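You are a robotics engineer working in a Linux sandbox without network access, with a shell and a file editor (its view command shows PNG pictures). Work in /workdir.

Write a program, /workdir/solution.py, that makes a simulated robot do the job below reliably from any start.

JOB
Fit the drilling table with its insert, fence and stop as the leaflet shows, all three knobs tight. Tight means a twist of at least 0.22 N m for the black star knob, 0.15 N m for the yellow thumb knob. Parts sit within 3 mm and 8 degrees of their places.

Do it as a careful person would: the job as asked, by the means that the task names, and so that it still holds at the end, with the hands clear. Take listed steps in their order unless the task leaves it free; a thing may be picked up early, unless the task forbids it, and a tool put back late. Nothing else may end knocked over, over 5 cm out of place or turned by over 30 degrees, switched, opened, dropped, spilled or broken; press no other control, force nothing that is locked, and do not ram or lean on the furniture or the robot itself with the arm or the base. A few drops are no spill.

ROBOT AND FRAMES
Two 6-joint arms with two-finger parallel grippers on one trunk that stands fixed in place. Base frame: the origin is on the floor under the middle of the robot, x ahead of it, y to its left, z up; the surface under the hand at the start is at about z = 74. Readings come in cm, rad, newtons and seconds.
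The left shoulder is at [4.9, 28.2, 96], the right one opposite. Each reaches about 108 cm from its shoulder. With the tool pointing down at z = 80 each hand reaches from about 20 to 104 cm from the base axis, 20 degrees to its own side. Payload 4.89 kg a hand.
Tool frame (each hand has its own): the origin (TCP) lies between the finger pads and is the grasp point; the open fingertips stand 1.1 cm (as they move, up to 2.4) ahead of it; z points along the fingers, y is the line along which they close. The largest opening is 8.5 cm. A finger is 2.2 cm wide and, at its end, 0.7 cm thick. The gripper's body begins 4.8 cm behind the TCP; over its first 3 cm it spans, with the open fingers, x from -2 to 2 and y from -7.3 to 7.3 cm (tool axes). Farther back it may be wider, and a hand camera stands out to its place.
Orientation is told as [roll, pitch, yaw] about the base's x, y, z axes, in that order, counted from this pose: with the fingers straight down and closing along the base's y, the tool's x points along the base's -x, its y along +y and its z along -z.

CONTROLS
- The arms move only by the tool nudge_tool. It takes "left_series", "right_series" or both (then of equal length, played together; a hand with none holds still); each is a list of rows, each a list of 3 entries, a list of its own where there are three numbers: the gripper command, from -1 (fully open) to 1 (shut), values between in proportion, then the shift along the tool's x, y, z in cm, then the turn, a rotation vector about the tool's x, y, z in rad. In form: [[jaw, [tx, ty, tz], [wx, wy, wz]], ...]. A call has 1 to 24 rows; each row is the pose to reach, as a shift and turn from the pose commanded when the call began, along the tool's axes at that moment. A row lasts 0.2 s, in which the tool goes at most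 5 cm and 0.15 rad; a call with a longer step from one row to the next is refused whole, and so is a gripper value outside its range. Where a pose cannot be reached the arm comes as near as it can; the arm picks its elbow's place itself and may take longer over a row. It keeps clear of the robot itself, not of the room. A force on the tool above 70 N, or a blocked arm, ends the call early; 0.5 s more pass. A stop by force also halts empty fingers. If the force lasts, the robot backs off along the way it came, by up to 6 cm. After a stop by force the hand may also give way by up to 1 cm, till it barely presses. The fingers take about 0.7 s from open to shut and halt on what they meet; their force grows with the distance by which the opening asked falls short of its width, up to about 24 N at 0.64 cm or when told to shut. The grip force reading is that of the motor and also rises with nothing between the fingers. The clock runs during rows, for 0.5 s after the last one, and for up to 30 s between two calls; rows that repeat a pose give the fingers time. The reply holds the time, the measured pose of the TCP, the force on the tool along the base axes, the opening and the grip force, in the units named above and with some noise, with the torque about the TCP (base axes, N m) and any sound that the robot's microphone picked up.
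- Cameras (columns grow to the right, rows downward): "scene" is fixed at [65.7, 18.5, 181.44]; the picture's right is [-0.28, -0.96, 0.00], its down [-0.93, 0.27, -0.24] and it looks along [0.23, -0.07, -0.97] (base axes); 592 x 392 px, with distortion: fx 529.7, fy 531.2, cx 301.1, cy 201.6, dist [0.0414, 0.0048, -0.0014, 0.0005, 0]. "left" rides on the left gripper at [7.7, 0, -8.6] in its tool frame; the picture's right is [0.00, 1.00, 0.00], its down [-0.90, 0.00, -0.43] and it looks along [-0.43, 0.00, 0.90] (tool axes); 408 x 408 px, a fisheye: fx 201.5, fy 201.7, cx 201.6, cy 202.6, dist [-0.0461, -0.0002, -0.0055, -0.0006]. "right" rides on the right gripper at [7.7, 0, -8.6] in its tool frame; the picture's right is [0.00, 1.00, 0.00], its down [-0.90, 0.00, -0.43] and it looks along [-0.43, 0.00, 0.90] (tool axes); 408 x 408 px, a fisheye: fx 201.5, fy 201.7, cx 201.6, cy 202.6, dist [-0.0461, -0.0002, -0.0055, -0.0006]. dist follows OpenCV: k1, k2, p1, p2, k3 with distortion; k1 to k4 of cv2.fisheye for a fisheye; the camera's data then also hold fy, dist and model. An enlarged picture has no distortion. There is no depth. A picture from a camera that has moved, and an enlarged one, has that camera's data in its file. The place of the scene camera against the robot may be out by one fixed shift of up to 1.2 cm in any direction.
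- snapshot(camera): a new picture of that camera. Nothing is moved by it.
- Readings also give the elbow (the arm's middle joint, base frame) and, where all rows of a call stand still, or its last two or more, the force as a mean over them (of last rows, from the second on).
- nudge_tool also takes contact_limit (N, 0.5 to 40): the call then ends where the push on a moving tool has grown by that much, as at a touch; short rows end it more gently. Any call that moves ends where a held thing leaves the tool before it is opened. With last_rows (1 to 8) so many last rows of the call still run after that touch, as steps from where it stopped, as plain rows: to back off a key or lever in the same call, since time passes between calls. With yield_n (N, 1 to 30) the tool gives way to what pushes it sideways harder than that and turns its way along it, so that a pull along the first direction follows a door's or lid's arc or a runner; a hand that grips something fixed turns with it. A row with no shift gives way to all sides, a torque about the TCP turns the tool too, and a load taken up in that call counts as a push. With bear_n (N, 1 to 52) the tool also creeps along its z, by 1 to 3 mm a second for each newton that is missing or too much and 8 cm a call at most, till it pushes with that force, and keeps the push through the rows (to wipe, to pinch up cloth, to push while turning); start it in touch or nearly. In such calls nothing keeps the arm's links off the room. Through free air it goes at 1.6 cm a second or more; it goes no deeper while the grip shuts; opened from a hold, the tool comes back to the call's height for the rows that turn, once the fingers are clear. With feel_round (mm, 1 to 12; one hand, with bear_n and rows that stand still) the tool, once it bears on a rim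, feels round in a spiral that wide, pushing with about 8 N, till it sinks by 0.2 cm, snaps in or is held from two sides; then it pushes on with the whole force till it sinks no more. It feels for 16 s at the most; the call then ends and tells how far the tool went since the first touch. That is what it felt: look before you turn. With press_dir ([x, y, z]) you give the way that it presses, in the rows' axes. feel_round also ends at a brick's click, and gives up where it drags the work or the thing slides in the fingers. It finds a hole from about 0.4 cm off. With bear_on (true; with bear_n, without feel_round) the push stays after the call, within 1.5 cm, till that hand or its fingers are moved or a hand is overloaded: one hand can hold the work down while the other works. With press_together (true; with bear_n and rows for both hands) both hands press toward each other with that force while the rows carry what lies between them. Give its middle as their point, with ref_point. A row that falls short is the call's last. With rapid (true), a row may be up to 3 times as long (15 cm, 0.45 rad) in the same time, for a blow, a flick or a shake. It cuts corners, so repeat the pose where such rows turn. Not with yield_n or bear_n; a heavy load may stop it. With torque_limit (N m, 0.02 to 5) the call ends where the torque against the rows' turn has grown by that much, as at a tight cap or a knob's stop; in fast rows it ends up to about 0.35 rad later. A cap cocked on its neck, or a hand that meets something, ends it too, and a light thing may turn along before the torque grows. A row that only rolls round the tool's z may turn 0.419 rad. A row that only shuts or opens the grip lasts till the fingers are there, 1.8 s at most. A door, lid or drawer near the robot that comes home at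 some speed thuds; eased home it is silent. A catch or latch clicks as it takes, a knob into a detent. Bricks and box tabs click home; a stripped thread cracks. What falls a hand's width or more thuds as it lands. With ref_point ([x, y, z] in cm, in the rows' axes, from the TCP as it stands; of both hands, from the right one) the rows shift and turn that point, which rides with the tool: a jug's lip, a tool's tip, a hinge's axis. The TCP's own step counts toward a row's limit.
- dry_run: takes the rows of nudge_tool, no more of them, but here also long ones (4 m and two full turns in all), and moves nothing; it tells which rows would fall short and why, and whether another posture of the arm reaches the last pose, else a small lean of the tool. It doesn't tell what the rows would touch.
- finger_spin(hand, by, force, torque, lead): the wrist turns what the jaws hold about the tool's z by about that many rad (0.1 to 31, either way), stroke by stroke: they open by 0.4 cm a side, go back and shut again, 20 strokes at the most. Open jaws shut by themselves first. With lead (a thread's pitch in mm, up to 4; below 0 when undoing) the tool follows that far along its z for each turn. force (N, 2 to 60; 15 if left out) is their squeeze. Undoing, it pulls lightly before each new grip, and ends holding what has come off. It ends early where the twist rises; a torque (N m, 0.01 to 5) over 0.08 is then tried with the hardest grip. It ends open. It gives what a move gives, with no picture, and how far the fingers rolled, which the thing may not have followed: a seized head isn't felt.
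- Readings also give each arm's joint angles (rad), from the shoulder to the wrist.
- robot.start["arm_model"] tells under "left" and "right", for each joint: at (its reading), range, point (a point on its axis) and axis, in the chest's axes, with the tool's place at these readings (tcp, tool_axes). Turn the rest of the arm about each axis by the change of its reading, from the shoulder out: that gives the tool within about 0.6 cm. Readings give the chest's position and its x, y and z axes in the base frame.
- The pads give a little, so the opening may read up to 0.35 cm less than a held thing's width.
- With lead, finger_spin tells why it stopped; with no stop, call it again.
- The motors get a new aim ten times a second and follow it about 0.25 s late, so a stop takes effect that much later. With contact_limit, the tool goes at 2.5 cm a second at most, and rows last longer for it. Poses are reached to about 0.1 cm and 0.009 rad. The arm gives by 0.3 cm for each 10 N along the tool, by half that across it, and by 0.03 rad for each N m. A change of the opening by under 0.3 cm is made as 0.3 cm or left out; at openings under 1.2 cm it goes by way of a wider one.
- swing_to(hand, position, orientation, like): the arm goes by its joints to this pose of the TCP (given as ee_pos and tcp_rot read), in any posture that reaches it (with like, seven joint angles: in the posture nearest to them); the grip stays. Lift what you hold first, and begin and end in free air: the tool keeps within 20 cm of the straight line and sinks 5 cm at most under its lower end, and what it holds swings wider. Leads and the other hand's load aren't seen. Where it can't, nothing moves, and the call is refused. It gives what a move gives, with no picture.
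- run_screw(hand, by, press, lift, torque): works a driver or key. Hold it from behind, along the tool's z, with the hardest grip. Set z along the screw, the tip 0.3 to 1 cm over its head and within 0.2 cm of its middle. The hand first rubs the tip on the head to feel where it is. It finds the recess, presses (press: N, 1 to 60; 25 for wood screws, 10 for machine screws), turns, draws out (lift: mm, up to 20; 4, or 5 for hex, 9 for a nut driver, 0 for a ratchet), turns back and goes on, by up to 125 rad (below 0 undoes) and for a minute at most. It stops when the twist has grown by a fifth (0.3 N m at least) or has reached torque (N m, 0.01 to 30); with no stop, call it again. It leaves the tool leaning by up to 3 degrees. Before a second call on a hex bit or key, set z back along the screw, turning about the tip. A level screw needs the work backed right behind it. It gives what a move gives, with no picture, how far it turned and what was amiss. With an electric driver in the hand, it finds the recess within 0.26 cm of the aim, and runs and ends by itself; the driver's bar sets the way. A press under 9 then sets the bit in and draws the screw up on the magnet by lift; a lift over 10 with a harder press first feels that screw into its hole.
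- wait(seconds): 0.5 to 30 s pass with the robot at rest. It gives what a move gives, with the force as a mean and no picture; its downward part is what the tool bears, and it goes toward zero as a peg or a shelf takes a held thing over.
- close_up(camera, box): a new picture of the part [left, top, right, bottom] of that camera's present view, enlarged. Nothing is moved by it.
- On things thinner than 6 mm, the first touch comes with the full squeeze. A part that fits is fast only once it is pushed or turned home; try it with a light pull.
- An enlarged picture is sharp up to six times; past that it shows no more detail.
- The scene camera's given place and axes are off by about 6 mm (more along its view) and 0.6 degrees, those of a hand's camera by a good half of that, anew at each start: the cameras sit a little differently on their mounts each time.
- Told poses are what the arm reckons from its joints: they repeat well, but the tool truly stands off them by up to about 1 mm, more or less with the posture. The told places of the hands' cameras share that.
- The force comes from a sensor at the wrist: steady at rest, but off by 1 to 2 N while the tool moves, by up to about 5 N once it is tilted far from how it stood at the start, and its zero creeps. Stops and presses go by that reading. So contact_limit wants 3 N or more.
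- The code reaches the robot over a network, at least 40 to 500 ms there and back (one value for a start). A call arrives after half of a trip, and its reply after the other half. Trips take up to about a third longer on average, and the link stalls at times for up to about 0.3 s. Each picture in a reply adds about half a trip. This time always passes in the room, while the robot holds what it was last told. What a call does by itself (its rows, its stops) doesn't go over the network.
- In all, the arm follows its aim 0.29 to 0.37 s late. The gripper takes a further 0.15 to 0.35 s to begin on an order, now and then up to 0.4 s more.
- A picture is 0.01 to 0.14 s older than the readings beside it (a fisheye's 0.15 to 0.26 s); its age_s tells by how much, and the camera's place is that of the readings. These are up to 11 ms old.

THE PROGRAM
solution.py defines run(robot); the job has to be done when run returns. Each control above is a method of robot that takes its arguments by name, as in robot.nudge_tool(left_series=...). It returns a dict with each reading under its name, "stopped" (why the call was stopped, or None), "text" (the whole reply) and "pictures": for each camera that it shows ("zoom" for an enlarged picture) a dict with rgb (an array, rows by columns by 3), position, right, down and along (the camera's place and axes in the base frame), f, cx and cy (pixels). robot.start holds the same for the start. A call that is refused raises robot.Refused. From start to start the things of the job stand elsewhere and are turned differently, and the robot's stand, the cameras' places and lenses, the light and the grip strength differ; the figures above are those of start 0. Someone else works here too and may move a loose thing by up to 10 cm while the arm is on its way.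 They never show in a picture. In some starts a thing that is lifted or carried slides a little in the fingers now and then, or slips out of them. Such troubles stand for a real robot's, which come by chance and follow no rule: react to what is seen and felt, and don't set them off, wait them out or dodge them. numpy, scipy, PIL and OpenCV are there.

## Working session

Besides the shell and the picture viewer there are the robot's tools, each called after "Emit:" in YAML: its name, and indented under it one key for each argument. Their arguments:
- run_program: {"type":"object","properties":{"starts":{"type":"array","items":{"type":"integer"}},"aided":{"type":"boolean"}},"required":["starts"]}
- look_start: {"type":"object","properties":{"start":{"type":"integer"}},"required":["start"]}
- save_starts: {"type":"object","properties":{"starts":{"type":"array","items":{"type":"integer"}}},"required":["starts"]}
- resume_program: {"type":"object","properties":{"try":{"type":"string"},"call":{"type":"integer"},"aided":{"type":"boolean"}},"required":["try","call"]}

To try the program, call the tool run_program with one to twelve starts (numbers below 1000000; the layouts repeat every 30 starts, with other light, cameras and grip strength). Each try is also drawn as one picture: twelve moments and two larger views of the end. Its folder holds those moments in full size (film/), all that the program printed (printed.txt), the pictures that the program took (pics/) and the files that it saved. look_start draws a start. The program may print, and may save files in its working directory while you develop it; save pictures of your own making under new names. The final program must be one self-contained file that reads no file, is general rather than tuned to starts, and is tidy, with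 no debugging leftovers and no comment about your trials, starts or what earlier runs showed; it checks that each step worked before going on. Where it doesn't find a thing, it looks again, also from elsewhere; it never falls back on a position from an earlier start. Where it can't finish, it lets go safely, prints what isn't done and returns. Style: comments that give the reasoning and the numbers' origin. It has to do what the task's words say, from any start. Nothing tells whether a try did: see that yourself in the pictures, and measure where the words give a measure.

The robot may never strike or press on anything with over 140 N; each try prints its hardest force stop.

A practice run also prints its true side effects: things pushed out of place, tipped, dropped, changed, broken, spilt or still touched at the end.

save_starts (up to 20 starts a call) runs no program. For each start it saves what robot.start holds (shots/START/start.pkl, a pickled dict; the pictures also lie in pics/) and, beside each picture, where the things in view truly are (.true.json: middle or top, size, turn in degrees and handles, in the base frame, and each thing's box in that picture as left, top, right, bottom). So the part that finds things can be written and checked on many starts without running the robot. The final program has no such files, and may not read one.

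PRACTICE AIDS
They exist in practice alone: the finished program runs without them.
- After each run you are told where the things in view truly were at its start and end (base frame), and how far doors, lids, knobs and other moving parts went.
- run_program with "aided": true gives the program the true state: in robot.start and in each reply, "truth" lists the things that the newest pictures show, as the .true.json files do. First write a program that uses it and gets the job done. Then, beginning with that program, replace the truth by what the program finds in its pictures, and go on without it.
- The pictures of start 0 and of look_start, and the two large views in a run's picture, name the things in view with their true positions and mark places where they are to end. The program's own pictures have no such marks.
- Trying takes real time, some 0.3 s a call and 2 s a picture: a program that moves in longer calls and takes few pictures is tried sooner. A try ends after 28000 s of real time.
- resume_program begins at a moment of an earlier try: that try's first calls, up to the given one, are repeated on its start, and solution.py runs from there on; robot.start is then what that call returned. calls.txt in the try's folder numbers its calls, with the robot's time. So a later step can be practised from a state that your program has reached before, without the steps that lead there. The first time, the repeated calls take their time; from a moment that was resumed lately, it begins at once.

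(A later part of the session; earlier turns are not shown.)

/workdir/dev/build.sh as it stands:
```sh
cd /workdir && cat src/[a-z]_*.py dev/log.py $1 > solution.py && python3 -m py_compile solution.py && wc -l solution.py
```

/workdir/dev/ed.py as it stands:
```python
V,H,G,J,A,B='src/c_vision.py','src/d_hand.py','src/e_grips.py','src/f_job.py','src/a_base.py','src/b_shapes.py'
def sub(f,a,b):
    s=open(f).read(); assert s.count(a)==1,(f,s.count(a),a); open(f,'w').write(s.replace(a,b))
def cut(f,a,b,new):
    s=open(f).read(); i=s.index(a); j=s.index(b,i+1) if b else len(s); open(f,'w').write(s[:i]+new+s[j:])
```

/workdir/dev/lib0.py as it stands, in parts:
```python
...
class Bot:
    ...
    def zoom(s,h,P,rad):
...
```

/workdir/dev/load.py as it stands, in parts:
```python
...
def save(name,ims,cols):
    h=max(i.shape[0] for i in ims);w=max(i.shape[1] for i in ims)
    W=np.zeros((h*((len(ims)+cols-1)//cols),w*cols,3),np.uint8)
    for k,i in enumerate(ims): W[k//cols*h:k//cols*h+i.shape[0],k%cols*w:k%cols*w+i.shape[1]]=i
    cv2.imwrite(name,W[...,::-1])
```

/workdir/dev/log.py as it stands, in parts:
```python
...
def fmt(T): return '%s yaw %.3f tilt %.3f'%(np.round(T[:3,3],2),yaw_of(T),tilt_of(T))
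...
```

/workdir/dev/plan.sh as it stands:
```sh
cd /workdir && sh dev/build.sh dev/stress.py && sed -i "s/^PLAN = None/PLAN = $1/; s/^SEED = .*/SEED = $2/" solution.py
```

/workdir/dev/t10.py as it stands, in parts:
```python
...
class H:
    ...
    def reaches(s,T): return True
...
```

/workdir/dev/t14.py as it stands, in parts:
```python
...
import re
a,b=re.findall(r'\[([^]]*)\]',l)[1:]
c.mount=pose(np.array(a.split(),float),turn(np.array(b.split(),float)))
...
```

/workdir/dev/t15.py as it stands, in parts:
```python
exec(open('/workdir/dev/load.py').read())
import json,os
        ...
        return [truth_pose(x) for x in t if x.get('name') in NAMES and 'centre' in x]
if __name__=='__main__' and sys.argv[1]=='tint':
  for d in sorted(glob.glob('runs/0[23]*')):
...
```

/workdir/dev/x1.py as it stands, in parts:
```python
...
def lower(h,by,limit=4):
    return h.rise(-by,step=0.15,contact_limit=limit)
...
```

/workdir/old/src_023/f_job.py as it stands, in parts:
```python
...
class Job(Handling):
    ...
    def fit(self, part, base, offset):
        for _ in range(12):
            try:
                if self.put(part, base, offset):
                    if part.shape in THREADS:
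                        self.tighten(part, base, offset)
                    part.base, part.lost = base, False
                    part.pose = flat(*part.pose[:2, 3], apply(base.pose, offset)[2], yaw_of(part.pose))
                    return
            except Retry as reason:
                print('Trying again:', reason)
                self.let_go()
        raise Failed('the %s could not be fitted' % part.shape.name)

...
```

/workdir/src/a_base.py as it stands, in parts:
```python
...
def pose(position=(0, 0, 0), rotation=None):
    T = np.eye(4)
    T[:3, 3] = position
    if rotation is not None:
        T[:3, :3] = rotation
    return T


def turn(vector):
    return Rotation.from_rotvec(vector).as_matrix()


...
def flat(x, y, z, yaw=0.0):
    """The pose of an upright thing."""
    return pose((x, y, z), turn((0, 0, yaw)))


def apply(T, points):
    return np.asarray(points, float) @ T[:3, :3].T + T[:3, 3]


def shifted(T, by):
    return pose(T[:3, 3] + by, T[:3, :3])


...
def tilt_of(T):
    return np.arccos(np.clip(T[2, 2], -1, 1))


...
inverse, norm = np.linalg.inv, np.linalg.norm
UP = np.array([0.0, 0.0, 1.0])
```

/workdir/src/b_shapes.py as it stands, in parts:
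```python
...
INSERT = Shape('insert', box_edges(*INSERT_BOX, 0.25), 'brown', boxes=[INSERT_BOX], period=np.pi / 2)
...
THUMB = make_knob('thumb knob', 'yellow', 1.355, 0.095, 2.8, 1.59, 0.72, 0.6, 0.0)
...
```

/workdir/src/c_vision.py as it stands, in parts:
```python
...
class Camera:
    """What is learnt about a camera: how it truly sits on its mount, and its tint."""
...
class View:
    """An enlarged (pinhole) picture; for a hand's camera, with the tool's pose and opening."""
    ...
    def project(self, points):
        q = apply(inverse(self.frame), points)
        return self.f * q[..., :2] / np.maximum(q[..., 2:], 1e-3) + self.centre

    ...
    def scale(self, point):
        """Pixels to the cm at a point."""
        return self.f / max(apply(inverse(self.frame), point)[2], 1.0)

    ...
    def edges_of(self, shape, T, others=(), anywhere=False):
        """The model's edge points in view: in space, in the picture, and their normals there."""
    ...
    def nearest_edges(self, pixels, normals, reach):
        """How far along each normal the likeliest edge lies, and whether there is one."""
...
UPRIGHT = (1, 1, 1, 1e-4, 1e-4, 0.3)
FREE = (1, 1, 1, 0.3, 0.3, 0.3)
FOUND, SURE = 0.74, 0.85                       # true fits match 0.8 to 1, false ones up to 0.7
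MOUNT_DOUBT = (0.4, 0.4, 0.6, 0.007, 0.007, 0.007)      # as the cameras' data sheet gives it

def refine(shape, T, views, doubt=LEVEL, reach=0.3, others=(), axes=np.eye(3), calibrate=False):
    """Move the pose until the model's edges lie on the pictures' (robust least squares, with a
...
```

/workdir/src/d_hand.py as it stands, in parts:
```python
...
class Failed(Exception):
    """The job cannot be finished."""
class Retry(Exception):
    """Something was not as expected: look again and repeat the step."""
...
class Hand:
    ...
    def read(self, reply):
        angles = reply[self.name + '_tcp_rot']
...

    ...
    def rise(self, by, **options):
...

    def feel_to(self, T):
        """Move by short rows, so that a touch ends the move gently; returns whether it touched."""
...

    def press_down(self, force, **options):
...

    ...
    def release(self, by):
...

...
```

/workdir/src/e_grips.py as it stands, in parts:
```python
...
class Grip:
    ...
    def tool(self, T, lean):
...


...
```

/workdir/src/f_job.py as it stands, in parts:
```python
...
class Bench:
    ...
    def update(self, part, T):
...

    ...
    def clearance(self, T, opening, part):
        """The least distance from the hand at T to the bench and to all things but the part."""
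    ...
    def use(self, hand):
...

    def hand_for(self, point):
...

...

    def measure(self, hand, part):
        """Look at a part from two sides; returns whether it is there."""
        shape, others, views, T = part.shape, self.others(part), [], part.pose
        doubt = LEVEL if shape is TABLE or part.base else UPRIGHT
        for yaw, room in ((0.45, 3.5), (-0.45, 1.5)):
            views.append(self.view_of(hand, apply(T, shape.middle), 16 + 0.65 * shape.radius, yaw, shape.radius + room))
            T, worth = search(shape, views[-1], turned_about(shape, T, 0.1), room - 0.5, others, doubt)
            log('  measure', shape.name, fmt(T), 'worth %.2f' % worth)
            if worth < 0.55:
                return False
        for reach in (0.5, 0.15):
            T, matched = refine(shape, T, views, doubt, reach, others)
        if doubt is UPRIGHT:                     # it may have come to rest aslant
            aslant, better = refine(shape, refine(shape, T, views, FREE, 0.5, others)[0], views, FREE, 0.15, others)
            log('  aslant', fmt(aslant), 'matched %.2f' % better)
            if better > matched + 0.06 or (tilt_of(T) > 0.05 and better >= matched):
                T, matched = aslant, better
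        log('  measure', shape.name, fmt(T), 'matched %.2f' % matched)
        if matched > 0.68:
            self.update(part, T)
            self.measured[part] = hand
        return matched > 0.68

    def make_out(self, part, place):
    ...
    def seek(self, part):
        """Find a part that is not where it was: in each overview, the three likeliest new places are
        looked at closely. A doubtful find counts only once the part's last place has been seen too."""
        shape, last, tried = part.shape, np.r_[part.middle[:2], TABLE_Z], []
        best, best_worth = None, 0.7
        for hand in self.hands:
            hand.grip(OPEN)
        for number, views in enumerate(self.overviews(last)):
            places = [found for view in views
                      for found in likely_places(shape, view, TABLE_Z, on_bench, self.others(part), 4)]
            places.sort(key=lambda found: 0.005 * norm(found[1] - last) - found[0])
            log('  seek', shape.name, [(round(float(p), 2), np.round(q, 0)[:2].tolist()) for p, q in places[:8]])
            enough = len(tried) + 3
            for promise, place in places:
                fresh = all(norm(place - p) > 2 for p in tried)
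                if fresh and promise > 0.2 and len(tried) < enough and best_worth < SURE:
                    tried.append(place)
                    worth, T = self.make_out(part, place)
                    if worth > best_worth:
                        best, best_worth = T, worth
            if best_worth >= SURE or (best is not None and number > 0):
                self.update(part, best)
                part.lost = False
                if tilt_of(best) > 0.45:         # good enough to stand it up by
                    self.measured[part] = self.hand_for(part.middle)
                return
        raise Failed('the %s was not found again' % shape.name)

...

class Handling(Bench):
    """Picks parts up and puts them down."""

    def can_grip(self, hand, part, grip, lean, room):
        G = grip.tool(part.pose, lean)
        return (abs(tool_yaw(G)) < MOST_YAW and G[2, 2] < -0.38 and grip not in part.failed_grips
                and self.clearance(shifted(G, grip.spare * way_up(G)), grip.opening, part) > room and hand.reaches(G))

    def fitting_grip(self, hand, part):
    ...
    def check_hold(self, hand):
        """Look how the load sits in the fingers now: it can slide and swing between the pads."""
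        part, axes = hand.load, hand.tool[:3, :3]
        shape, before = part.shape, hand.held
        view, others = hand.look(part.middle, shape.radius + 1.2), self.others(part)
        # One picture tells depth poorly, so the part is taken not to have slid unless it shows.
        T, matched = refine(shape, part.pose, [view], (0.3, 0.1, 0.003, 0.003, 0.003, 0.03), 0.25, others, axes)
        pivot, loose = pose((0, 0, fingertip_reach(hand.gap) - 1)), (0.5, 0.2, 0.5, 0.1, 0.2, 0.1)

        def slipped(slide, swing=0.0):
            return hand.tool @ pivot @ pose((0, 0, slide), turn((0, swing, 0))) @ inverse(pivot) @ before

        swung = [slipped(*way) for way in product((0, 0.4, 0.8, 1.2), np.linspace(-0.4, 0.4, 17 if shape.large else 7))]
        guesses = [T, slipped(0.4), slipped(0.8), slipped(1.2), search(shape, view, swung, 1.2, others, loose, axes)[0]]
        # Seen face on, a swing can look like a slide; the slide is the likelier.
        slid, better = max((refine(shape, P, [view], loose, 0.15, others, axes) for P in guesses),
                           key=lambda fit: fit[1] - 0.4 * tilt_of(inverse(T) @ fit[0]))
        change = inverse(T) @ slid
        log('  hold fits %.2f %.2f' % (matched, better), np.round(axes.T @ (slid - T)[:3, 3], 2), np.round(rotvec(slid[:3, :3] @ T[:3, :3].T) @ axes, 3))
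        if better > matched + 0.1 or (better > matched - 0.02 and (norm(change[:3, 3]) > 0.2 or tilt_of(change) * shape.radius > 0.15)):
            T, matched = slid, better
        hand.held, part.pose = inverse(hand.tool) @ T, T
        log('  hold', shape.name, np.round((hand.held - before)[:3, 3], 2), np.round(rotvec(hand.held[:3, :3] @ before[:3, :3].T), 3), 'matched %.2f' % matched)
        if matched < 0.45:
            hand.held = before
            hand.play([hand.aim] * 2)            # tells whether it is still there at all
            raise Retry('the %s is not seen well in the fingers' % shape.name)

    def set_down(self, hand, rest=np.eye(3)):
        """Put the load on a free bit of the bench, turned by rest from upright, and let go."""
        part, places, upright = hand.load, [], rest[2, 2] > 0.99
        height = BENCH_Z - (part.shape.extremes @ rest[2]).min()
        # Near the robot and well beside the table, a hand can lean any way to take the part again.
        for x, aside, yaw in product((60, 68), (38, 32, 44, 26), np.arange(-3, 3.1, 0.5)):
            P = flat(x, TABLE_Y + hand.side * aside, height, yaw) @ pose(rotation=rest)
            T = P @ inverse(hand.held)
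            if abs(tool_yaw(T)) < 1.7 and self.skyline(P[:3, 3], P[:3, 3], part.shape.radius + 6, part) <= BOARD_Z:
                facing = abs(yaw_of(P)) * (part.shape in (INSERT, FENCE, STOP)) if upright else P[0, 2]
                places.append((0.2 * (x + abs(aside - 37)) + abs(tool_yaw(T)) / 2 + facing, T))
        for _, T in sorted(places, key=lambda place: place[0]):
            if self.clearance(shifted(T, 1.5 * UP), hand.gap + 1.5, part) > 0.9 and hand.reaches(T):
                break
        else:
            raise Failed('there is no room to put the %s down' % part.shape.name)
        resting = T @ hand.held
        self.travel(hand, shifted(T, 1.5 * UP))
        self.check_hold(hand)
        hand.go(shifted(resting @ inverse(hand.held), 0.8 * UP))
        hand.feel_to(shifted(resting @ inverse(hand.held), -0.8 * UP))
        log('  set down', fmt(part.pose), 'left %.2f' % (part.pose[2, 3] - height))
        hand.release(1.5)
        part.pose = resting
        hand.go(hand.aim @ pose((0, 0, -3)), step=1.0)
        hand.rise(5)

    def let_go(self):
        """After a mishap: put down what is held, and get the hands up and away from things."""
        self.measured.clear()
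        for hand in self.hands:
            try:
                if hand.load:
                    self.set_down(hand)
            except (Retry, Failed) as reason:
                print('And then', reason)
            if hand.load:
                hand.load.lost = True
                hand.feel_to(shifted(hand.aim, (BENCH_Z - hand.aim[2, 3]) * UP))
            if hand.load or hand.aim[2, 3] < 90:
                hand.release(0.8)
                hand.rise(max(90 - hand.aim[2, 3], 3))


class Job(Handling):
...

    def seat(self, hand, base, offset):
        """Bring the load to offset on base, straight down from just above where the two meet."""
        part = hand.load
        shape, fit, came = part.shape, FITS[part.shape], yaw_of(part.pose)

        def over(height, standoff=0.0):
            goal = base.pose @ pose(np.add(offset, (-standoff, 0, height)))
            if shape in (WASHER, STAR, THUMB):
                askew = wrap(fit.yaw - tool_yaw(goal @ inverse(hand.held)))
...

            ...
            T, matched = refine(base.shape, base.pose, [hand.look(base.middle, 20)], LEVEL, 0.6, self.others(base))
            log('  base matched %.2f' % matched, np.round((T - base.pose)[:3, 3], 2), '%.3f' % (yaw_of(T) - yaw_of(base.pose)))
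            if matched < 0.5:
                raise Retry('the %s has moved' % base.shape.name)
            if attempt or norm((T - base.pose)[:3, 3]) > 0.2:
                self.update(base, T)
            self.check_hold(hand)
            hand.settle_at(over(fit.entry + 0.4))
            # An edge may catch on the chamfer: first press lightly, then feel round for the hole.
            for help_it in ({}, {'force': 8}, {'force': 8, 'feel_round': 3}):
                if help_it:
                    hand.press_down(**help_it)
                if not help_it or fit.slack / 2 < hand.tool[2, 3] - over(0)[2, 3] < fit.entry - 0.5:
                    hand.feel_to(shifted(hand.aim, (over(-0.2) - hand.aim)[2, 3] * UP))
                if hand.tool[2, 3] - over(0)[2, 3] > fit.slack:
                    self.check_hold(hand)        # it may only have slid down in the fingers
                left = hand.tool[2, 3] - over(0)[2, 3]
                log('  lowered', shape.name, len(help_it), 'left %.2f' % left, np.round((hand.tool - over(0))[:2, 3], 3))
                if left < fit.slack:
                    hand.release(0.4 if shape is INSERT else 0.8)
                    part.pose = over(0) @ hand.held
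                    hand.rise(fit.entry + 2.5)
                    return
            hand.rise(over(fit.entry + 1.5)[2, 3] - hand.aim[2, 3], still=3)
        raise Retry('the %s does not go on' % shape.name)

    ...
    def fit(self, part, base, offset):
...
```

```bash
cd /workdir && grep -h "^calib" runs/0[23]*/log.txt | sed 's/.*tilt [0-9.]* //' | awk '{printf "%.2f\n",$1}' | sort -n | uniq -c | tr '\n' ';'; echo; for k in table fence stop insert washer "star knob" "thumb knob"; do echo "$k: $(grep -h "  measure $k .*matched" runs/03[3-7]*/log.txt | awk '{print $NF}' | sort -n | head -14 | tr '\n' ' ')"; done; grep -H "^calib" runs/037_start79/log.txt;  grep -n "measure table.*matched" runs/037_start79/log.txt | awk '{print $NF}' | tr '\n' ' '; echo; grep -h "base matched" runs/03[3-7]*/log.txt | awk '{print $3}' | sort -n | head -12 | tr '\n' ' '; echo;  grep -h "^  hold [a-z ]*\[.*matched" runs/03[3-7]*/log.txt | awk '{print $NF,$2}' | sort -n | head -20 | tr '\n' ' '
```

```text
      4 0.99;    122 1.00;
table: 0.84 0.84 0.84 0.85 0.85 0.85 0.86 0.86 0.86 0.86 0.86 0.86 0.86 0.86 
fence: 0.67 0.69 0.69 0.70 0.70 0.71 0.71 0.72 0.73 0.73 0.84 0.85 0.86 0.86 
stop: 0.80 0.81 0.83 0.84 0.85 0.86 0.86 0.88 0.88 0.89 0.90 0.90 0.91 0.91 
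insert: 0.84 0.87 0.89 0.90 0.91 0.92 0.93 0.93 0.93 0.93 0.93 0.93 0.94 0.94 
washer: 0.55 0.72 0.74 0.79 0.80 0.90 0.91 0.92 0.92 0.92 0.92 0.93 0.93 0.93 
star knob: 0.80 0.82 0.84 0.85 0.85 0.85 0.85 0.86 0.86 0.86 0.87 0.87 0.87 0.87 
thumb knob: 0.72 0.74 0.77 0.81 0.83 0.87 0.88 0.88 0.89 0.90 0.90 0.90 0.90 0.92 
runs/037_start79/log.txt:calib left [90.38  7.6  76.5 ] yaw -0.017 tilt 0.000 0.997270245677889 [-0.06 -0.36 -0.68] [ 0.      0.0047 -0.0074]
runs/037_start79/log.txt:calib right [64.96  7.99 76.5 ] yaw -0.021 tilt 0.000 0.999104744852283 [ 0.18 -0.03 -0.22] [-0.0025  0.0025  0.0004]
1.00 1.00 0.99 1.00 1.00 1.00 0.96 1.00 1.00 1.00 1.00 1.00 0.94 0.87 0.85 
0.82 0.82 0.82 0.83 0.84 0.85 0.86 0.86 0.86 0.86 0.86 0.86 
0.73 star 0.75 stop 0.80 star 0.82 star 0.82 star 0.82 star 0.82 star 0.83 star 0.84 insert 0.84 insert 0.84 star 0.84 star 0.84 star 0.84 stop 0.84 thumb 0.85 star 0.85 star 0.85 star 0.85 star 0.85 star 
```

```bash
cd /workdir && grep -H -B7 -A3 "  measure fence .*matched 0.[67]" runs/03[3-7]*/log.txt | grep -v "left t=\|right t=" | cut -c1-170 | head -70; grep -H "  measure thumb knob .*matched 0.[67]" runs/03[3-7]*/log.txt;  grep -H "  measure washer .*matched 0.[67]" runs/03[3-7]*/log.txt
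```

```text
runs/033_start49/log.txt-  update table [64.99  8.25 76.5 ] yaw -0.031 tilt 0.000 by [-0.012 -0.012 -0.   ]
runs/033_start49/log.txt-  update insert [60.99  8.38 75.1 ] yaw -0.031 tilt 0.000 by [-0.012 -0.012 -0.   ]
runs/033_start49/log.txt-  measure fence [79.58 27.76 75.74] yaw -0.000 tilt 0.364 worth 0.77
runs/033_start49/log.txt-  measure fence [79.6  27.5  75.73] yaw -0.002 tilt 0.364 worth 0.73
runs/033_start49/log.txt-  aslant [79.54 27.61 75.87] yaw -0.002 tilt 0.366 matched 0.70
runs/033_start49/log.txt:  measure fence [79.54 27.59 75.88] yaw -0.001 tilt 0.364 matched 0.70
runs/033_start49/log.txt-  update fence [79.54 27.59 75.88] yaw -0.001 tilt 0.364 by [-0.116 -0.343  0.271]
runs/033_start49/log.txt-PLACE fence [10.85 19.79 -0.62] tilt 0.364 askew 0.030
runs/033_start49/log.txt-pick fence yaw 1.57 lean 0.00 tilt -0.36
--
runs/033_start49/log.txt-  update table [64.97  8.25 76.5 ] yaw -0.032 tilt 0.000 by [-0.011  0.003 -0.   ]
runs/033_start49/log.txt-  update insert [60.98  8.38 75.1 ] yaw -0.032 tilt 0.000 by [-0.011  0.003 -0.   ]
runs/033_start49/log.txt-  measure fence [79.54 28.07 75.87] yaw -0.000 tilt 0.364 worth 0.73
runs/033_start49/log.txt-  measure fence [79.5  27.15 76.05] yaw -0.002 tilt 0.364 worth 0.69
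runs/033_start49/log.txt-  aslant [79.49 27.16 76.03] yaw -0.003 tilt 0.363 matched 0.73
runs/033_start49/log.txt:  measure fence [79.49 27.16 76.03] yaw -0.003 tilt 0.363 matched 0.73
runs/033_start49/log.txt-  update fence [79.49 27.16 76.03] yaw -0.003 tilt 0.363 by [-0.054 -0.432  0.15 ]
runs/033_start49/log.txt-PLACE fence [10.81 19.35 -0.47] tilt 0.363 askew 0.029
runs/033_start49/log.txt-pick fence yaw 1.57 lean 0.00 tilt -0.36
--
runs/033_start49/log.txt-  update table [64.99  8.27 76.5 ] yaw -0.032 tilt 0.000 by [ 0.014  0.011 -0.   ]
runs/033_start49/log.txt-  update insert [60.99  8.39 75.1 ] yaw -0.032 tilt 0.000 by [ 0.014  0.011 -0.   ]
runs/033_start49/log.txt-  measure fence [79.53 27.76 75.88] yaw -0.002 tilt 0.363 worth 0.75
runs/033_start49/log.txt-  measure fence [79.49 27.13 76.02] yaw -0.003 tilt 0.363 worth 0.65
runs/033_start49/log.txt-  aslant [79.47 27.09 76.07] yaw -0.002 tilt 0.364 matched 0.68
runs/033_start49/log.txt:  measure fence [79.47 27.1  76.06] yaw -0.002 tilt 0.363 matched 0.69
runs/033_start49/log.txt-  update fence [79.47 27.1  76.06] yaw -0.002 tilt 0.363 by [-0.02  -0.065  0.033]
runs/033_start49/log.txt-PLACE fence [10.78 19.28 -0.44] tilt 0.363 askew 0.029
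runs/033_start49/log.txt-pick fence yaw 1.57 lean 0.00 tilt -0.36
--
runs/033_start49/log.txt-  update table [64.99  8.25 76.5 ] yaw -0.031 tilt 0.000 by [ 0.006 -0.017 -0.   ]
runs/033_start49/log.txt-  update insert [61.    8.37 75.1 ] yaw -0.031 tilt 0.000 by [ 0.005 -0.019 -0.   ]
runs/033_start49/log.txt-  measure fence [79.48 27.77 75.99] yaw -0.002 tilt 0.363 worth 0.75
runs/033_start49/log.txt-  measure fence [79.5  27.57 75.95] yaw -0.003 tilt 0.363 worth 0.68
runs/033_start49/log.txt-  aslant [79.52 27.76 75.89] yaw -0.022 tilt 0.364 matched 0.68
runs/033_start49/log.txt:  measure fence [79.52 27.61 75.88] yaw -0.003 tilt 0.363 matched 0.69
runs/033_start49/log.txt-  update fence [79.52 27.61 75.88] yaw -0.003 tilt 0.363 by [ 0.052  0.519 -0.182]
runs/033_start49/log.txt-PLACE fence [10.82 19.81 -0.62] tilt 0.363 askew 0.028
runs/033_start49/log.txt-pick fence yaw 1.57 lean 0.00 tilt -0.36
--
runs/033_start49/log.txt-  update table [64.98  8.25 76.5 ] yaw -0.031 tilt 0.000 by [-0.017  0.003 -0.   ]
runs/033_start49/log.txt-  update insert [60.98  8.38 75.1 ] yaw -0.031 tilt 0.000 by [-0.017  0.005 -0.   ]
runs/033_start49/log.txt-  measure fence [79.5  27.84 75.95] yaw -0.003 tilt 0.363 worth 0.75
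runs/033_start49/log.txt-  measure fence [79.52 27.75 75.96] yaw -0.002 tilt 0.363 worth 0.69
runs/033_start49/log.txt-  aslant [79.53 27.82 75.87] yaw -0.012 tilt 0.368 matched 0.72
runs/033_start49/log.txt:  measure fence [79.53 27.82 75.87] yaw -0.012 tilt 0.368 matched 0.72
runs/033_start49/log.txt-  update fence [79.53 27.82 75.87] yaw -0.012 tilt 0.368 by [ 0.01   0.208 -0.007]
runs/033_start49/log.txt-PLACE fence [10.83 20.02 -0.63] tilt 0.368 askew 0.020
runs/033_start49/log.txt-pick fence yaw 1.56 lean 0.00 tilt -0.37
--
runs/033_start49/log.txt-  update table [65.    8.27 76.5 ] yaw -0.031 tilt 0.000 by [ 0.023  0.018 -0.   ]
runs/033_start49/log.txt-  update insert [61.    8.39 75.1 ] yaw -0.031 tilt 0.000 by [ 0.023  0.017 -0.   ]
runs/033_start49/log.txt-  measure fence [79.5  27.97 76.02] yaw -0.012 tilt 0.368 worth 0.68
runs/033_start49/log.txt-  measure fence [79.46 27.5  76.03] yaw -0.013 tilt 0.368 worth 0.68
runs/033_start49/log.txt-  aslant [79.48 27.5  76.03] yaw -0.011 tilt 0.366 matched 0.70
runs/033_start49/log.txt:  measure fence [79.48 27.5  76.03] yaw -0.011 tilt 0.366 matched 0.70
runs/033_start49/log.txt-  update fence [79.48 27.5  76.03] yaw -0.011 tilt 0.366 by [-0.054 -0.32   0.158]
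runs/033_start49/log.txt-PLACE fence [10.77 19.67 -0.47] tilt 0.366 askew 0.020
runs/033_start49/log.txt-pick fence yaw 1.56 lean 0.00 tilt -0.37
--
runs/033_start49/log.txt-  update table [64.98  8.26 76.5 ] yaw -0.032 tilt 0.000 by [-0.017 -0.013 -0.   ]
runs/033_start49/log.txt-  update insert [60.98  8.38 75.1 ] yaw -0.032 tilt 0.000 by [-0.017 -0.011 -0.   ]
runs/033_start49/log.txt-  measure fence [79.53 27.96 75.95] yaw -0.010 tilt 0.366 worth 0.72
runs/033_start49/log.txt-  measure fence [79.54 27.81 75.83] yaw -0.010 tilt 0.366 worth 0.74
runs/033_start49/log.txt-  aslant [79.54 27.81 75.86] yaw -0.009 tilt 0.369 matched 0.68
runs/033_start49/log.txt:  measure fence [79.55 27.8  75.85] yaw -0.009 tilt 0.366 matched 0.71
runs/033_start49/log.txt-  update fence [79.55 27.8  75.85] yaw -0.009 tilt 0.366 by [ 0.073  0.299 -0.183]
runs/033_start49/log.txt-PLACE fence [10.84 20.   -0.65] tilt 0.366 askew 0.022
runs/033_start49/log.txt-pick fence yaw 1.56 lean 0.00 tilt -0.37
--
runs/034_start61/log.txt:  measure thumb knob [ 96.46 -31.99  74.89] yaw -0.525 tilt 0.000 matched 0.72
runs/034_start63/log.txt:  measure thumb knob [ 96.56 -32.02  74.86] yaw -0.518 tilt 0.000 matched 0.74
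runs/034_start67/log.txt:  measure thumb knob [ 96.55 -31.95  74.85] yaw 0.534 tilt 0.000 matched 0.77
runs/034_start66/log.txt:  measure washer [ 96.53 -12.48  75.78] yaw 0.000 tilt 0.000 matched 0.72
runs/034_start67/log.txt:  measure washer [ 96.53 -12.45  75.77] yaw 0.000 tilt 0.000 matched 0.74
runs/036_start74/log.txt:  measure washer [ 85.94 -10.88  74.92] yaw -1.571 tilt 0.000 matched 0.79
```

```bash
cd /workdir && grep -B6 -A8 "  measure thumb knob .*matched 0.[67]" runs/034_start61/log.txt | cut -c1-150; grep -B6 -A8 "  measure washer .*matched 0.[67]" runs/034_start66/log.txt | cut -c1-150;  grep -h "  measure thumb knob .*matched" runs/03[3-7]*/log.txt | awk '{print $NF}' | tr '\n' ' '; cat dev/mont.py
```

```text
    right t=1074.3 [ 95.67 -32.2   86.53] F [-0.2 -0.3  0.1] gap 5.28  
    right t=1076.8 [ 95.71 -32.17  83.56] F [-0.4 -0.2  0.6] gap 5.28  {'contact_limit': 7}
  measure thumb knob [ 96.52 -31.97  74.81] yaw -0.528 tilt 0.000 worth 0.84
    right t=1081.2 [ 95.74 -31.48  83.48] F [ 0.  -0.6 -0.4] gap 5.28  
  measure thumb knob [ 96.5  -32.01  74.85] yaw -0.513 tilt 0.000 worth 0.65
  aslant [ 96.51 -31.99  74.89] yaw -0.529 tilt 0.022 matched 0.73
  measure thumb knob [ 96.46 -31.99  74.89] yaw -0.525 tilt 0.000 matched 0.72
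  update thumb knob [ 96.46 -31.99  74.89] yaw -0.525 tilt 0.000 by [-0.091 -0.087 -0.008]
PLACE thumb knob [ 30.51 -42.9   -7.01] tilt 0.000 askew 0.000
pick thumb knob yaw 0.52 lean 0.00 tilt -0.00
    right t=1084.1 [ 95.74 -31.48  83.49] F [-0.1 -0.5 -1. ] gap 3.8  
    right t=1087.5 [ 96.41 -31.98  81.62] F [-0.1  0.1 -0.2] gap 3.8  
    right t=1089.2 [ 96.42 -31.95  80.72] F [-0.9  0.   0.3] gap 3.8  {'contact_limit': 7}
  pregrasp matched 0.88
  update thumb knob [ 96.49 -31.98  74.89] yaw -0.545 tilt 0.000 by [ 0.03   0.011 -0.   ]
    right t=381.9 [ 94.63 -13.48  86.94] F [-0.2  0.4  0.1] gap 3.16  
    right t=384.9 [ 94.66 -13.41  83.  ] F [-0.5  0.1  0.8] gap 3.16  {'contact_limit': 7}
  measure washer [ 96.46 -12.48  75.76] yaw 0.000 tilt 0.000 worth 1.00
    right t=390.0 [ 94.84 -11.74  82.96] F [0.2 0.3 0.4] gap 3.16  
  measure washer [ 96.52 -12.47  75.8 ] yaw 0.000 tilt 0.000 worth 0.98
  aslant [ 96.54 -12.48  75.77] yaw -0.000 tilt 0.005 matched 0.73
  measure washer [ 96.53 -12.48  75.78] yaw 0.000 tilt 0.000 matched 0.72
  update washer [ 96.53 -12.48  75.78] yaw 0.000 tilt 0.000 by [0.17  0.138 0.077]
PLACE washer [ 26.32 -10.72  -2.22] tilt 0.000 askew 0.000
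pick washer yaw 0.00 lean 0.20 tilt -0.20
    right t=393.3 [ 94.84 -11.74  82.96] F [0.1 0.5 0.5] gap 3.48  
    right t=395.5 [ 96.21 -12.45  83.05] F [-0.5 -0.5  0.7] gap 3.48  
    right t=398.4 [ 96.19 -12.46  79.37] F [-0.2 -0.2  0.1] gap 3.48  {'contact_limit': 7}
  pregrasp matched 1.00
  update washer [ 96.47 -12.47  75.78] yaw -0.000 tilt 0.000 by [-0.063  0.009 -0.   ]
0.93 0.93 0.90 0.72 0.89 0.90 0.92 0.93 0.92 0.74 0.88 0.93 0.90 0.95 0.93 0.83 0.93 0.93 0.81 0.96 0.90 0.77 0.87 0.88 import sys,glob
from PIL import Image, ImageDraw
out,cols,scale=sys.argv[1],int(sys.argv[2]),float(sys.argv[3])
fs=sys.argv[4:]
ims=[Image.open(f).convert('RGB') for f in fs]
ims=[im.resize((int(im.width*scale),int(im.height*scale)),Image.LANCZOS) for im in ims]
w=max(i.width for i in ims);h=max(i.height for i in ims)
W=Image.new('RGB',(w*cols,h*((len(ims)+cols-1)//cols)))
for i,(im,f) in enumerate(zip(ims,fs)):
    ImageDraw.Draw(im).text((3,3),f.split('/')[-1],fill=(255,0,255))
    W.paste(im,((i%cols)*w,(i//cols)*h))
W.save(out)
```

```bash
cd /workdir && cat > dev/near.py <<'EOF'
import sys,json,glob,numpy as np
# zoom pictures of a run taken by a hand camera looking at a point
d=sys.argv[1]; p=np.array(sys.argv[2].split(','),float)
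for f in sorted(glob.glob('runs/%s/pics/*zoom.json'%d)):
    j=json.load(open(f)); q=p-j['position']; r=np.linalg.norm(q)
    if r<24 and q@j['along']/r>0.97: print(f[:-4]+'png')
EOF
python3 dev/mont.py /tmp/a.png 3 1.0 $(python3 dev/near.py 034_start61 96.5,-32,76.3 | head -3) $(python3 dev/near.py 034_start63 96.5,-32,76.3 | head -3) $(python3 dev/near.py 034_start66 96.5,-12.5,76 | head -3)
```

```text
(no output)
```

View /tmp/a.png

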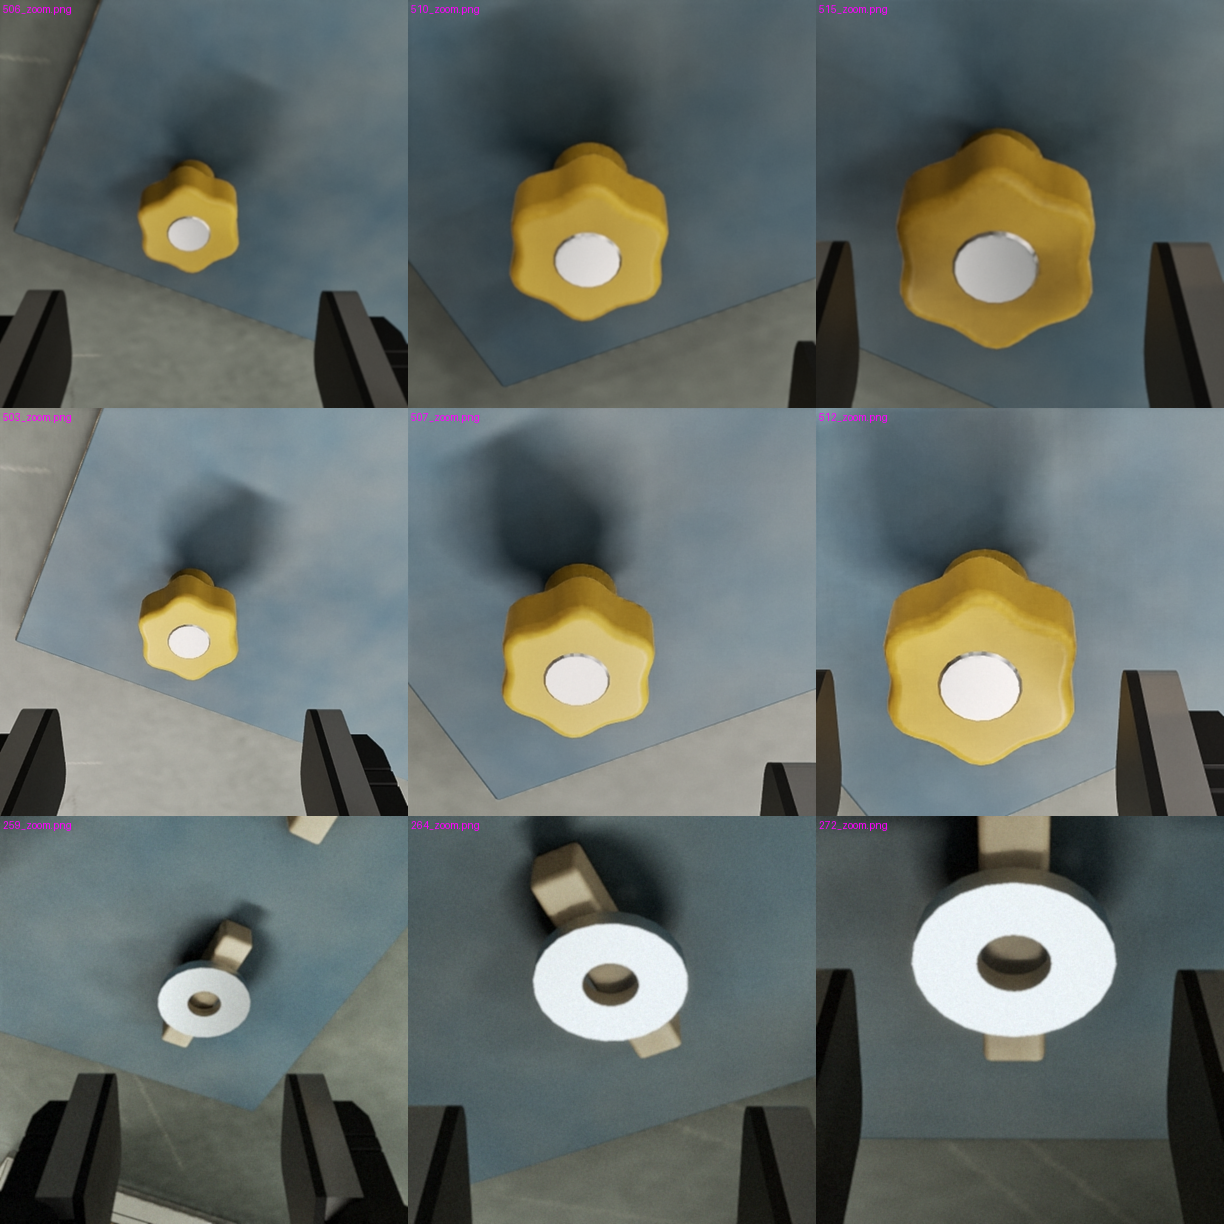

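```bash
cd /workdir && cat > dev/t17.py <<'EOF'
exec(open('/workdir/dev/load.py').read())
import json,re,subprocess,os
log=lambda *a:None
def cam(d,name):
    L=open('runs/%s/log.txt'%d).read().split('\n'); c=Camera(name)
    l=[x for x in L if x.startswith('calib '+name)][-1]; a,b=re.findall(r'\[([^]]*)\]',l)[1:]
    c.mount=pose(np.array(a.split(),float),turn(np.array(b.split(),float)))
    c.grey=np.array(re.findall(r'\[([^]]*)\]',[x for x in L if x.startswith('grey '+name)][0])[0].split(),float); return c
def near(d,p):
    out=[]
    for f in sorted(glob.glob('runs/%s/pics/*zoom.json'%d)):
        j=json.load(open(f)); q=p-j['position']; r=norm(q)
        if r<24 and q@j['along']/r>0.97: j['rgb']=cv2.imread(f[:-4]+'png')[...,::-1]; out.append(j)
    return out
def show(v,shape,T):
    im=cv2.resize(np.clip(v.image,0,255).astype(np.uint8),None,fx=2,fy=2,interpolation=cv2.INTER_CUBIC)
    _,px,n=v.edges_of(shape,T); sc=v.scale(T[:3,3]); o,f=v.nearest_edges(px,n,max(2.5,.05*sc))
    for u,a,b in zip(px,o,f): cv2.circle(im,tuple(np.round((u+.5)*2-.5).astype(int)),2,(0,255,0) if b and abs(a)<.8+.025*sc else (255,0,0) if b else (0,0,255),-1)
    c=np.clip(v.project(apply(T,shape.middle))*2,250,560).astype(int)
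    return im[c[1]-250:c[1]+250,c[0]-250:c[0]+250]
if __name__=='__main__':
  ims=[]
  for d in sorted(os.listdir('runs')):
    if d[:3] not in ('034',): continue
    l=[x for x in open('runs/%s/log.txt'%d) if 'measure thumb knob' in x and 'matched' in x][0]
    T=flat(*np.array(re.findall(r'\[([^]]*)\]',l)[0].split(),float),float(l.split('yaw')[1].split()[0]))
    c=cam(d,'right'); vs=[View(j,c,pose((0,0,500)),5) for j in near(d,apply(T,THUMB.middle))[:2]]
    for v in vs: v.tool=None
    T,m=refine(THUMB,T,vs,UPRIGHT,.5); T,m=refine(THUMB,T,vs,UPRIGHT,.15)
    fits=[refine(THUMB,T,[v],(0.02,0.02,0.02,1e-4,1e-4,1e-4),.15) for v in vs]
    print(d,l.split()[-1],'%.2f'%m,[(round(float(f[1]),2),np.round((f[0]-T)[:3,3],2)) for f in fits])
    if d[-2:] in('61','63','67'): ims+=[show(v,THUMB,f[0]) for v,f in zip(vs,fits)]
  save('/tmp/a.png',ims[0::2]+ims[1::2],3)
EOF
python3 dev/t17.py
```

```text
034_start60 0.93 0.70 [(0.92, array([-0.04,  0.01, -0.02])), (0.89, array([0.01, 0.01, 0.  ]))]
034_start61 0.72 0.69 [(0.85, array([-0.02,  0.  , -0.01])), (0.68, array([0.01, 0.  , 0.  ]))]
034_start62 0.92 0.87 [(0.91, array([0.02, 0.01, 0.01])), (0.95, array([-0.02, -0.01, -0.01]))]
034_start63 0.74 0.71 [(0.91, array([-0.02,  0.01, -0.01])), (0.85, array([ 0.01, -0.01,  0.01]))]
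034_start64 0.90 0.88 [(0.92, array([-0.01, -0.  , -0.  ])), (0.87, array([0., 0., 0.]))]
034_start65 0.83 0.87 [(0.91, array([0.01, 0.  , 0.  ])), (0.89, array([-0., -0., -0.]))]
034_start66 0.81 0.78 [(0.9, array([-0.01,  0.01, -0.01])), (0.87, array([ 0.01, -0.01, -0.  ]))]
034_start67 0.77 0.68 [(0.77, array([-0.05,  0.01, -0.03])), (0.9, array([0., 0., 0.]))]
```

View /tmp/a.png

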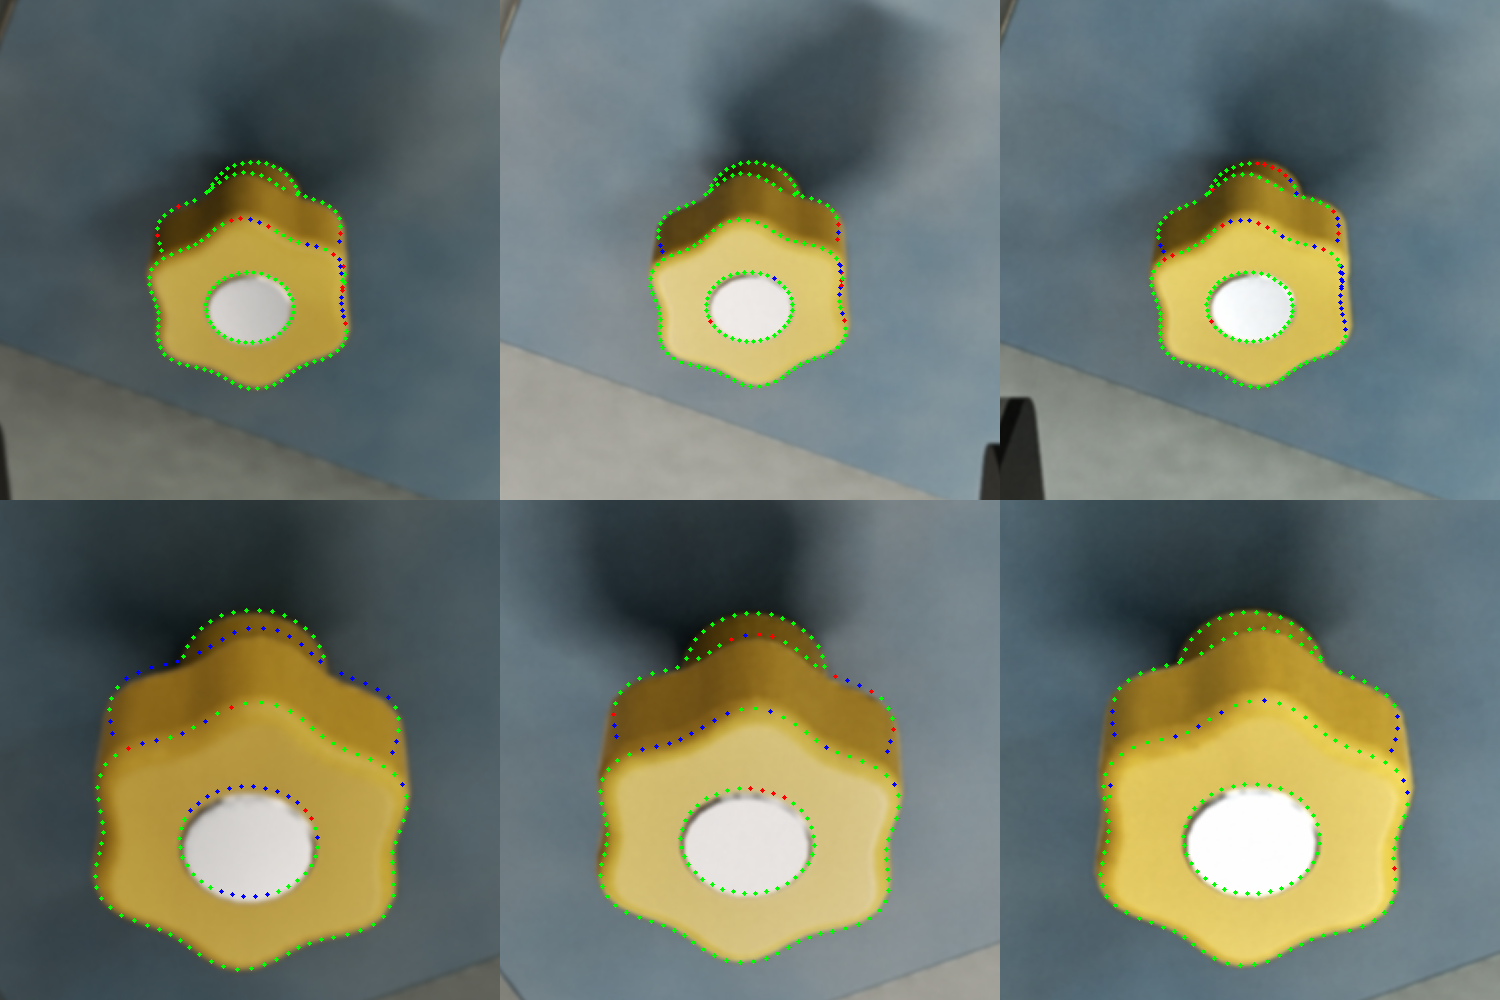

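```bash
cd /workdir && cat > /tmp/e.py <<'EOF'
exec(open('/workdir/dev/ed.py').read())
sub(J,'''    def measure(self, hand, part):
        """Look at a part from two sides; returns whether it is there."""''','''    def measure(self, hand, part, least):
        """Look at a part from two sides; returns whether at least that share of its edges is there."""''')
sub(J,"            if worth < 0.55:\n","            if worth < least - 0.15:\n")
sub(J,'''        log('  measure', shape.name, fmt(T), 'matched %.2f' % matched)
        if matched > 0.68:
            self.update(part, T)
            self.measured[part] = hand
        return matched > 0.68
''','''        # The arm's told pose is out by up to 0.1 cm, so each view may have the part that much aside.
        matched = np.mean([refine(shape, T, [view], NUDGED, 0.15, others)[1] for view in views])
        log('  measure', shape.name, fmt(T), 'matched %.2f' % matched)
        if matched > least:
            self.update(part, T)
            self.measured[part] = hand
        return matched > least
''')
sub(V,"FREE = (1, 1, 1, 0.3, 0.3, 0.3)\n","FREE = (1, 1, 1, 0.3, 0.3, 0.3)\nNUDGED = (0.02, 0.02, 0.02, 1e-4, 1e-4, 1e-4)\n")
sub(J,"best, best_worth = None, 0.7\n","best, best_worth = None, 0.55\n")
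cut(J,"            if best_worth >= SURE or (best is not None","class Handling",'''            if best_worth > (0.7 if number else SURE):
                break
        if best is None:
            raise Failed('the %s was not found again' % shape.name)
        self.update(part, best)
        part.lost = False
        if tilt_of(best) > 0.45:                 # good enough to stand it up by
            self.measured[part] = self.hand_for(part.middle)

    def locate(self, part, hand=None):
        """Measure a part with the given hand, or else the nearer one; returns that hand. Each time
        that a search leads back to the part, a poorer match will do."""
        for least in (0.7, 0.6, 0.5):
            if part.lost:
                self.seek(part)
            chosen = self.use(hand) if hand else self.hand_for(part.middle)
            if self.measured.get(part) is chosen or self.measure(chosen, part, least):
                return chosen
            part.lost = True
        raise Retry('the %s cannot be made out' % part.shape.name)


''')
sub(J,"and best_worth < SURE:","and best_worth <= SURE:")
# set_down
sub(J,'''        for _, T in sorted(places, key=lambda place: place[0]):
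            if self.clearance(shifted(T, 1.5 * UP), hand.gap + 1.5, part) > 0.9 and hand.reaches(T):
                break
        else:
            raise Failed('there is no room to put the %s down' % part.shape.name)
''','''        # If need be the fingertips touch down first, and the part falls the last centimetre.
        for room, (_, T) in product((0.9, 0.2), sorted(places, key=lambda place: place[0])):
            if self.clearance(shifted(T, 1.5 * UP), hand.gap + 1.5, part) > room and hand.reaches(T):
                break
        else:
            raise Retry('there is no room to put the %s down' % part.shape.name)
''')
sub(J,"            except (Retry, Failed) as reason:\n                print('And then', reason)","            except Retry as reason:\n                print('And then', reason)")
sub(J,"        if better > matched + 0.1 or (better > matched - 0.02 and (norm(change[:3, 3]) > 0.2 or tilt_of(change) * shape.radius > 0.15)):\n",
"""        noticeable = norm(change[:3, 3]) > 0.2 or tilt_of(change) > max(0.03, 0.15 / shape.radius)
        if better > matched + (-0.02 if noticeable else 0.1):
""")
cut(J,"            # An edge may catch on the chamfer","            hand.rise(over(fit.entry + 1.5)[2, 3]",'''            if self.lower(hand, fit, lambda: hand.tool[2, 3] - over(0)[2, 3]):
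                hand.release(0.4 if shape is INSERT else 0.8)
                part.pose = over(0) @ hand.held
                hand.rise(fit.entry + 2.5)
                return
''')
sub(J,"    def seat(self, hand, base, offset):",'''    def lower(self, hand, fit, left):
        """Go down by the height that is left; returns whether the load got there. If it catches, press
        lightly; then feel round for the hole or, if it is in already, press harder."""
        for effort in range(3):
            if effort == 2 and left() > fit.entry - 0.5:
                hand.press_down(8, feel_round=3)
            elif effort:
                hand.press_down(8 * effort)
            if not effort or fit.slack / 2 < left() < fit.entry - 0.5:
                hand.feel_to(shifted(hand.aim, (hand.tool[2, 3] - hand.aim[2, 3] - left() - 0.2) * UP))
            if left() > fit.slack:
                self.check_hold(hand)            # it may only have slid down in the fingers
            log('  lowered', hand.load.shape.name, effort, 'left %.2f' % left())
            if left() < fit.slack:
                return True
        return False

    def seat(self, hand, base, offset):''')
EOF
python3 /tmp/e.py; sh dev/plan.sh "{'stop': 3, 'thumb knob': 3, 'fence': 1}" 12; grep -n "def seat" -A36 src/f_job.py
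```

```text
1670 solution.py
523:    def seat(self, hand, base, offset):
524-        """Bring the load to offset on base, straight down from just above where the two meet."""
525-        part = hand.load
526-        shape, fit, came = part.shape, FITS[part.shape], yaw_of(part.pose)
527-
528-        def over(height, standoff=0.0):
529-            goal = base.pose @ pose(np.add(offset, (-standoff, 0, height)))
530-            if shape in (WASHER, STAR, THUMB):
531-                askew = wrap(fit.yaw - tool_yaw(goal @ inverse(hand.held)))
532-            else:
533-                askew = shape.period * round(wrap(came - yaw_of(goal)) / shape.period)
534-            return goal @ flat(0, 0, 0, askew) @ inverse(hand.held)
535-
536-        self.travel(hand, over(fit.entry + 1.5, fit.standoff))
537-        for attempt in range(3):
538-            T, matched = refine(base.shape, base.pose, [hand.look(base.middle, 20)], LEVEL, 0.6, self.others(base))
539-            log('  base matched %.2f' % matched, np.round((T - base.pose)[:3, 3], 2), '%.3f' % (yaw_of(T) - yaw_of(base.pose)))
540-            if matched < 0.5:
541-                raise Retry('the %s has moved' % base.shape.name)
542-            if attempt or norm((T - base.pose)[:3, 3]) > 0.2:
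543-                self.update(base, T)
544-            self.check_hold(hand)
545-            hand.settle_at(over(fit.entry + 0.4))
546-            if self.lower(hand, fit, lambda: hand.tool[2, 3] - over(0)[2, 3]):
547-                hand.release(0.4 if shape is INSERT else 0.8)
548-                part.pose = over(0) @ hand.held
549-                hand.rise(fit.entry + 2.5)
550-                return
551-            hand.rise(over(fit.entry + 1.5)[2, 3] - hand.aim[2, 3], still=3)
552-        raise Retry('the %s does not go on' % shape.name)
553-
554-    def insert_is_home(self, insert, table):
555-        """An insert in its pocket has no edges of its own to see, so it is pressed home and its height
556-        is felt, at two opposite corners. 5 N make the arm give by 0.15 cm, which its readings show."""
557-        hand = self.locate(table, self.left)
558-        self.measured.clear()
559-        hand.grip(SHUT)
```

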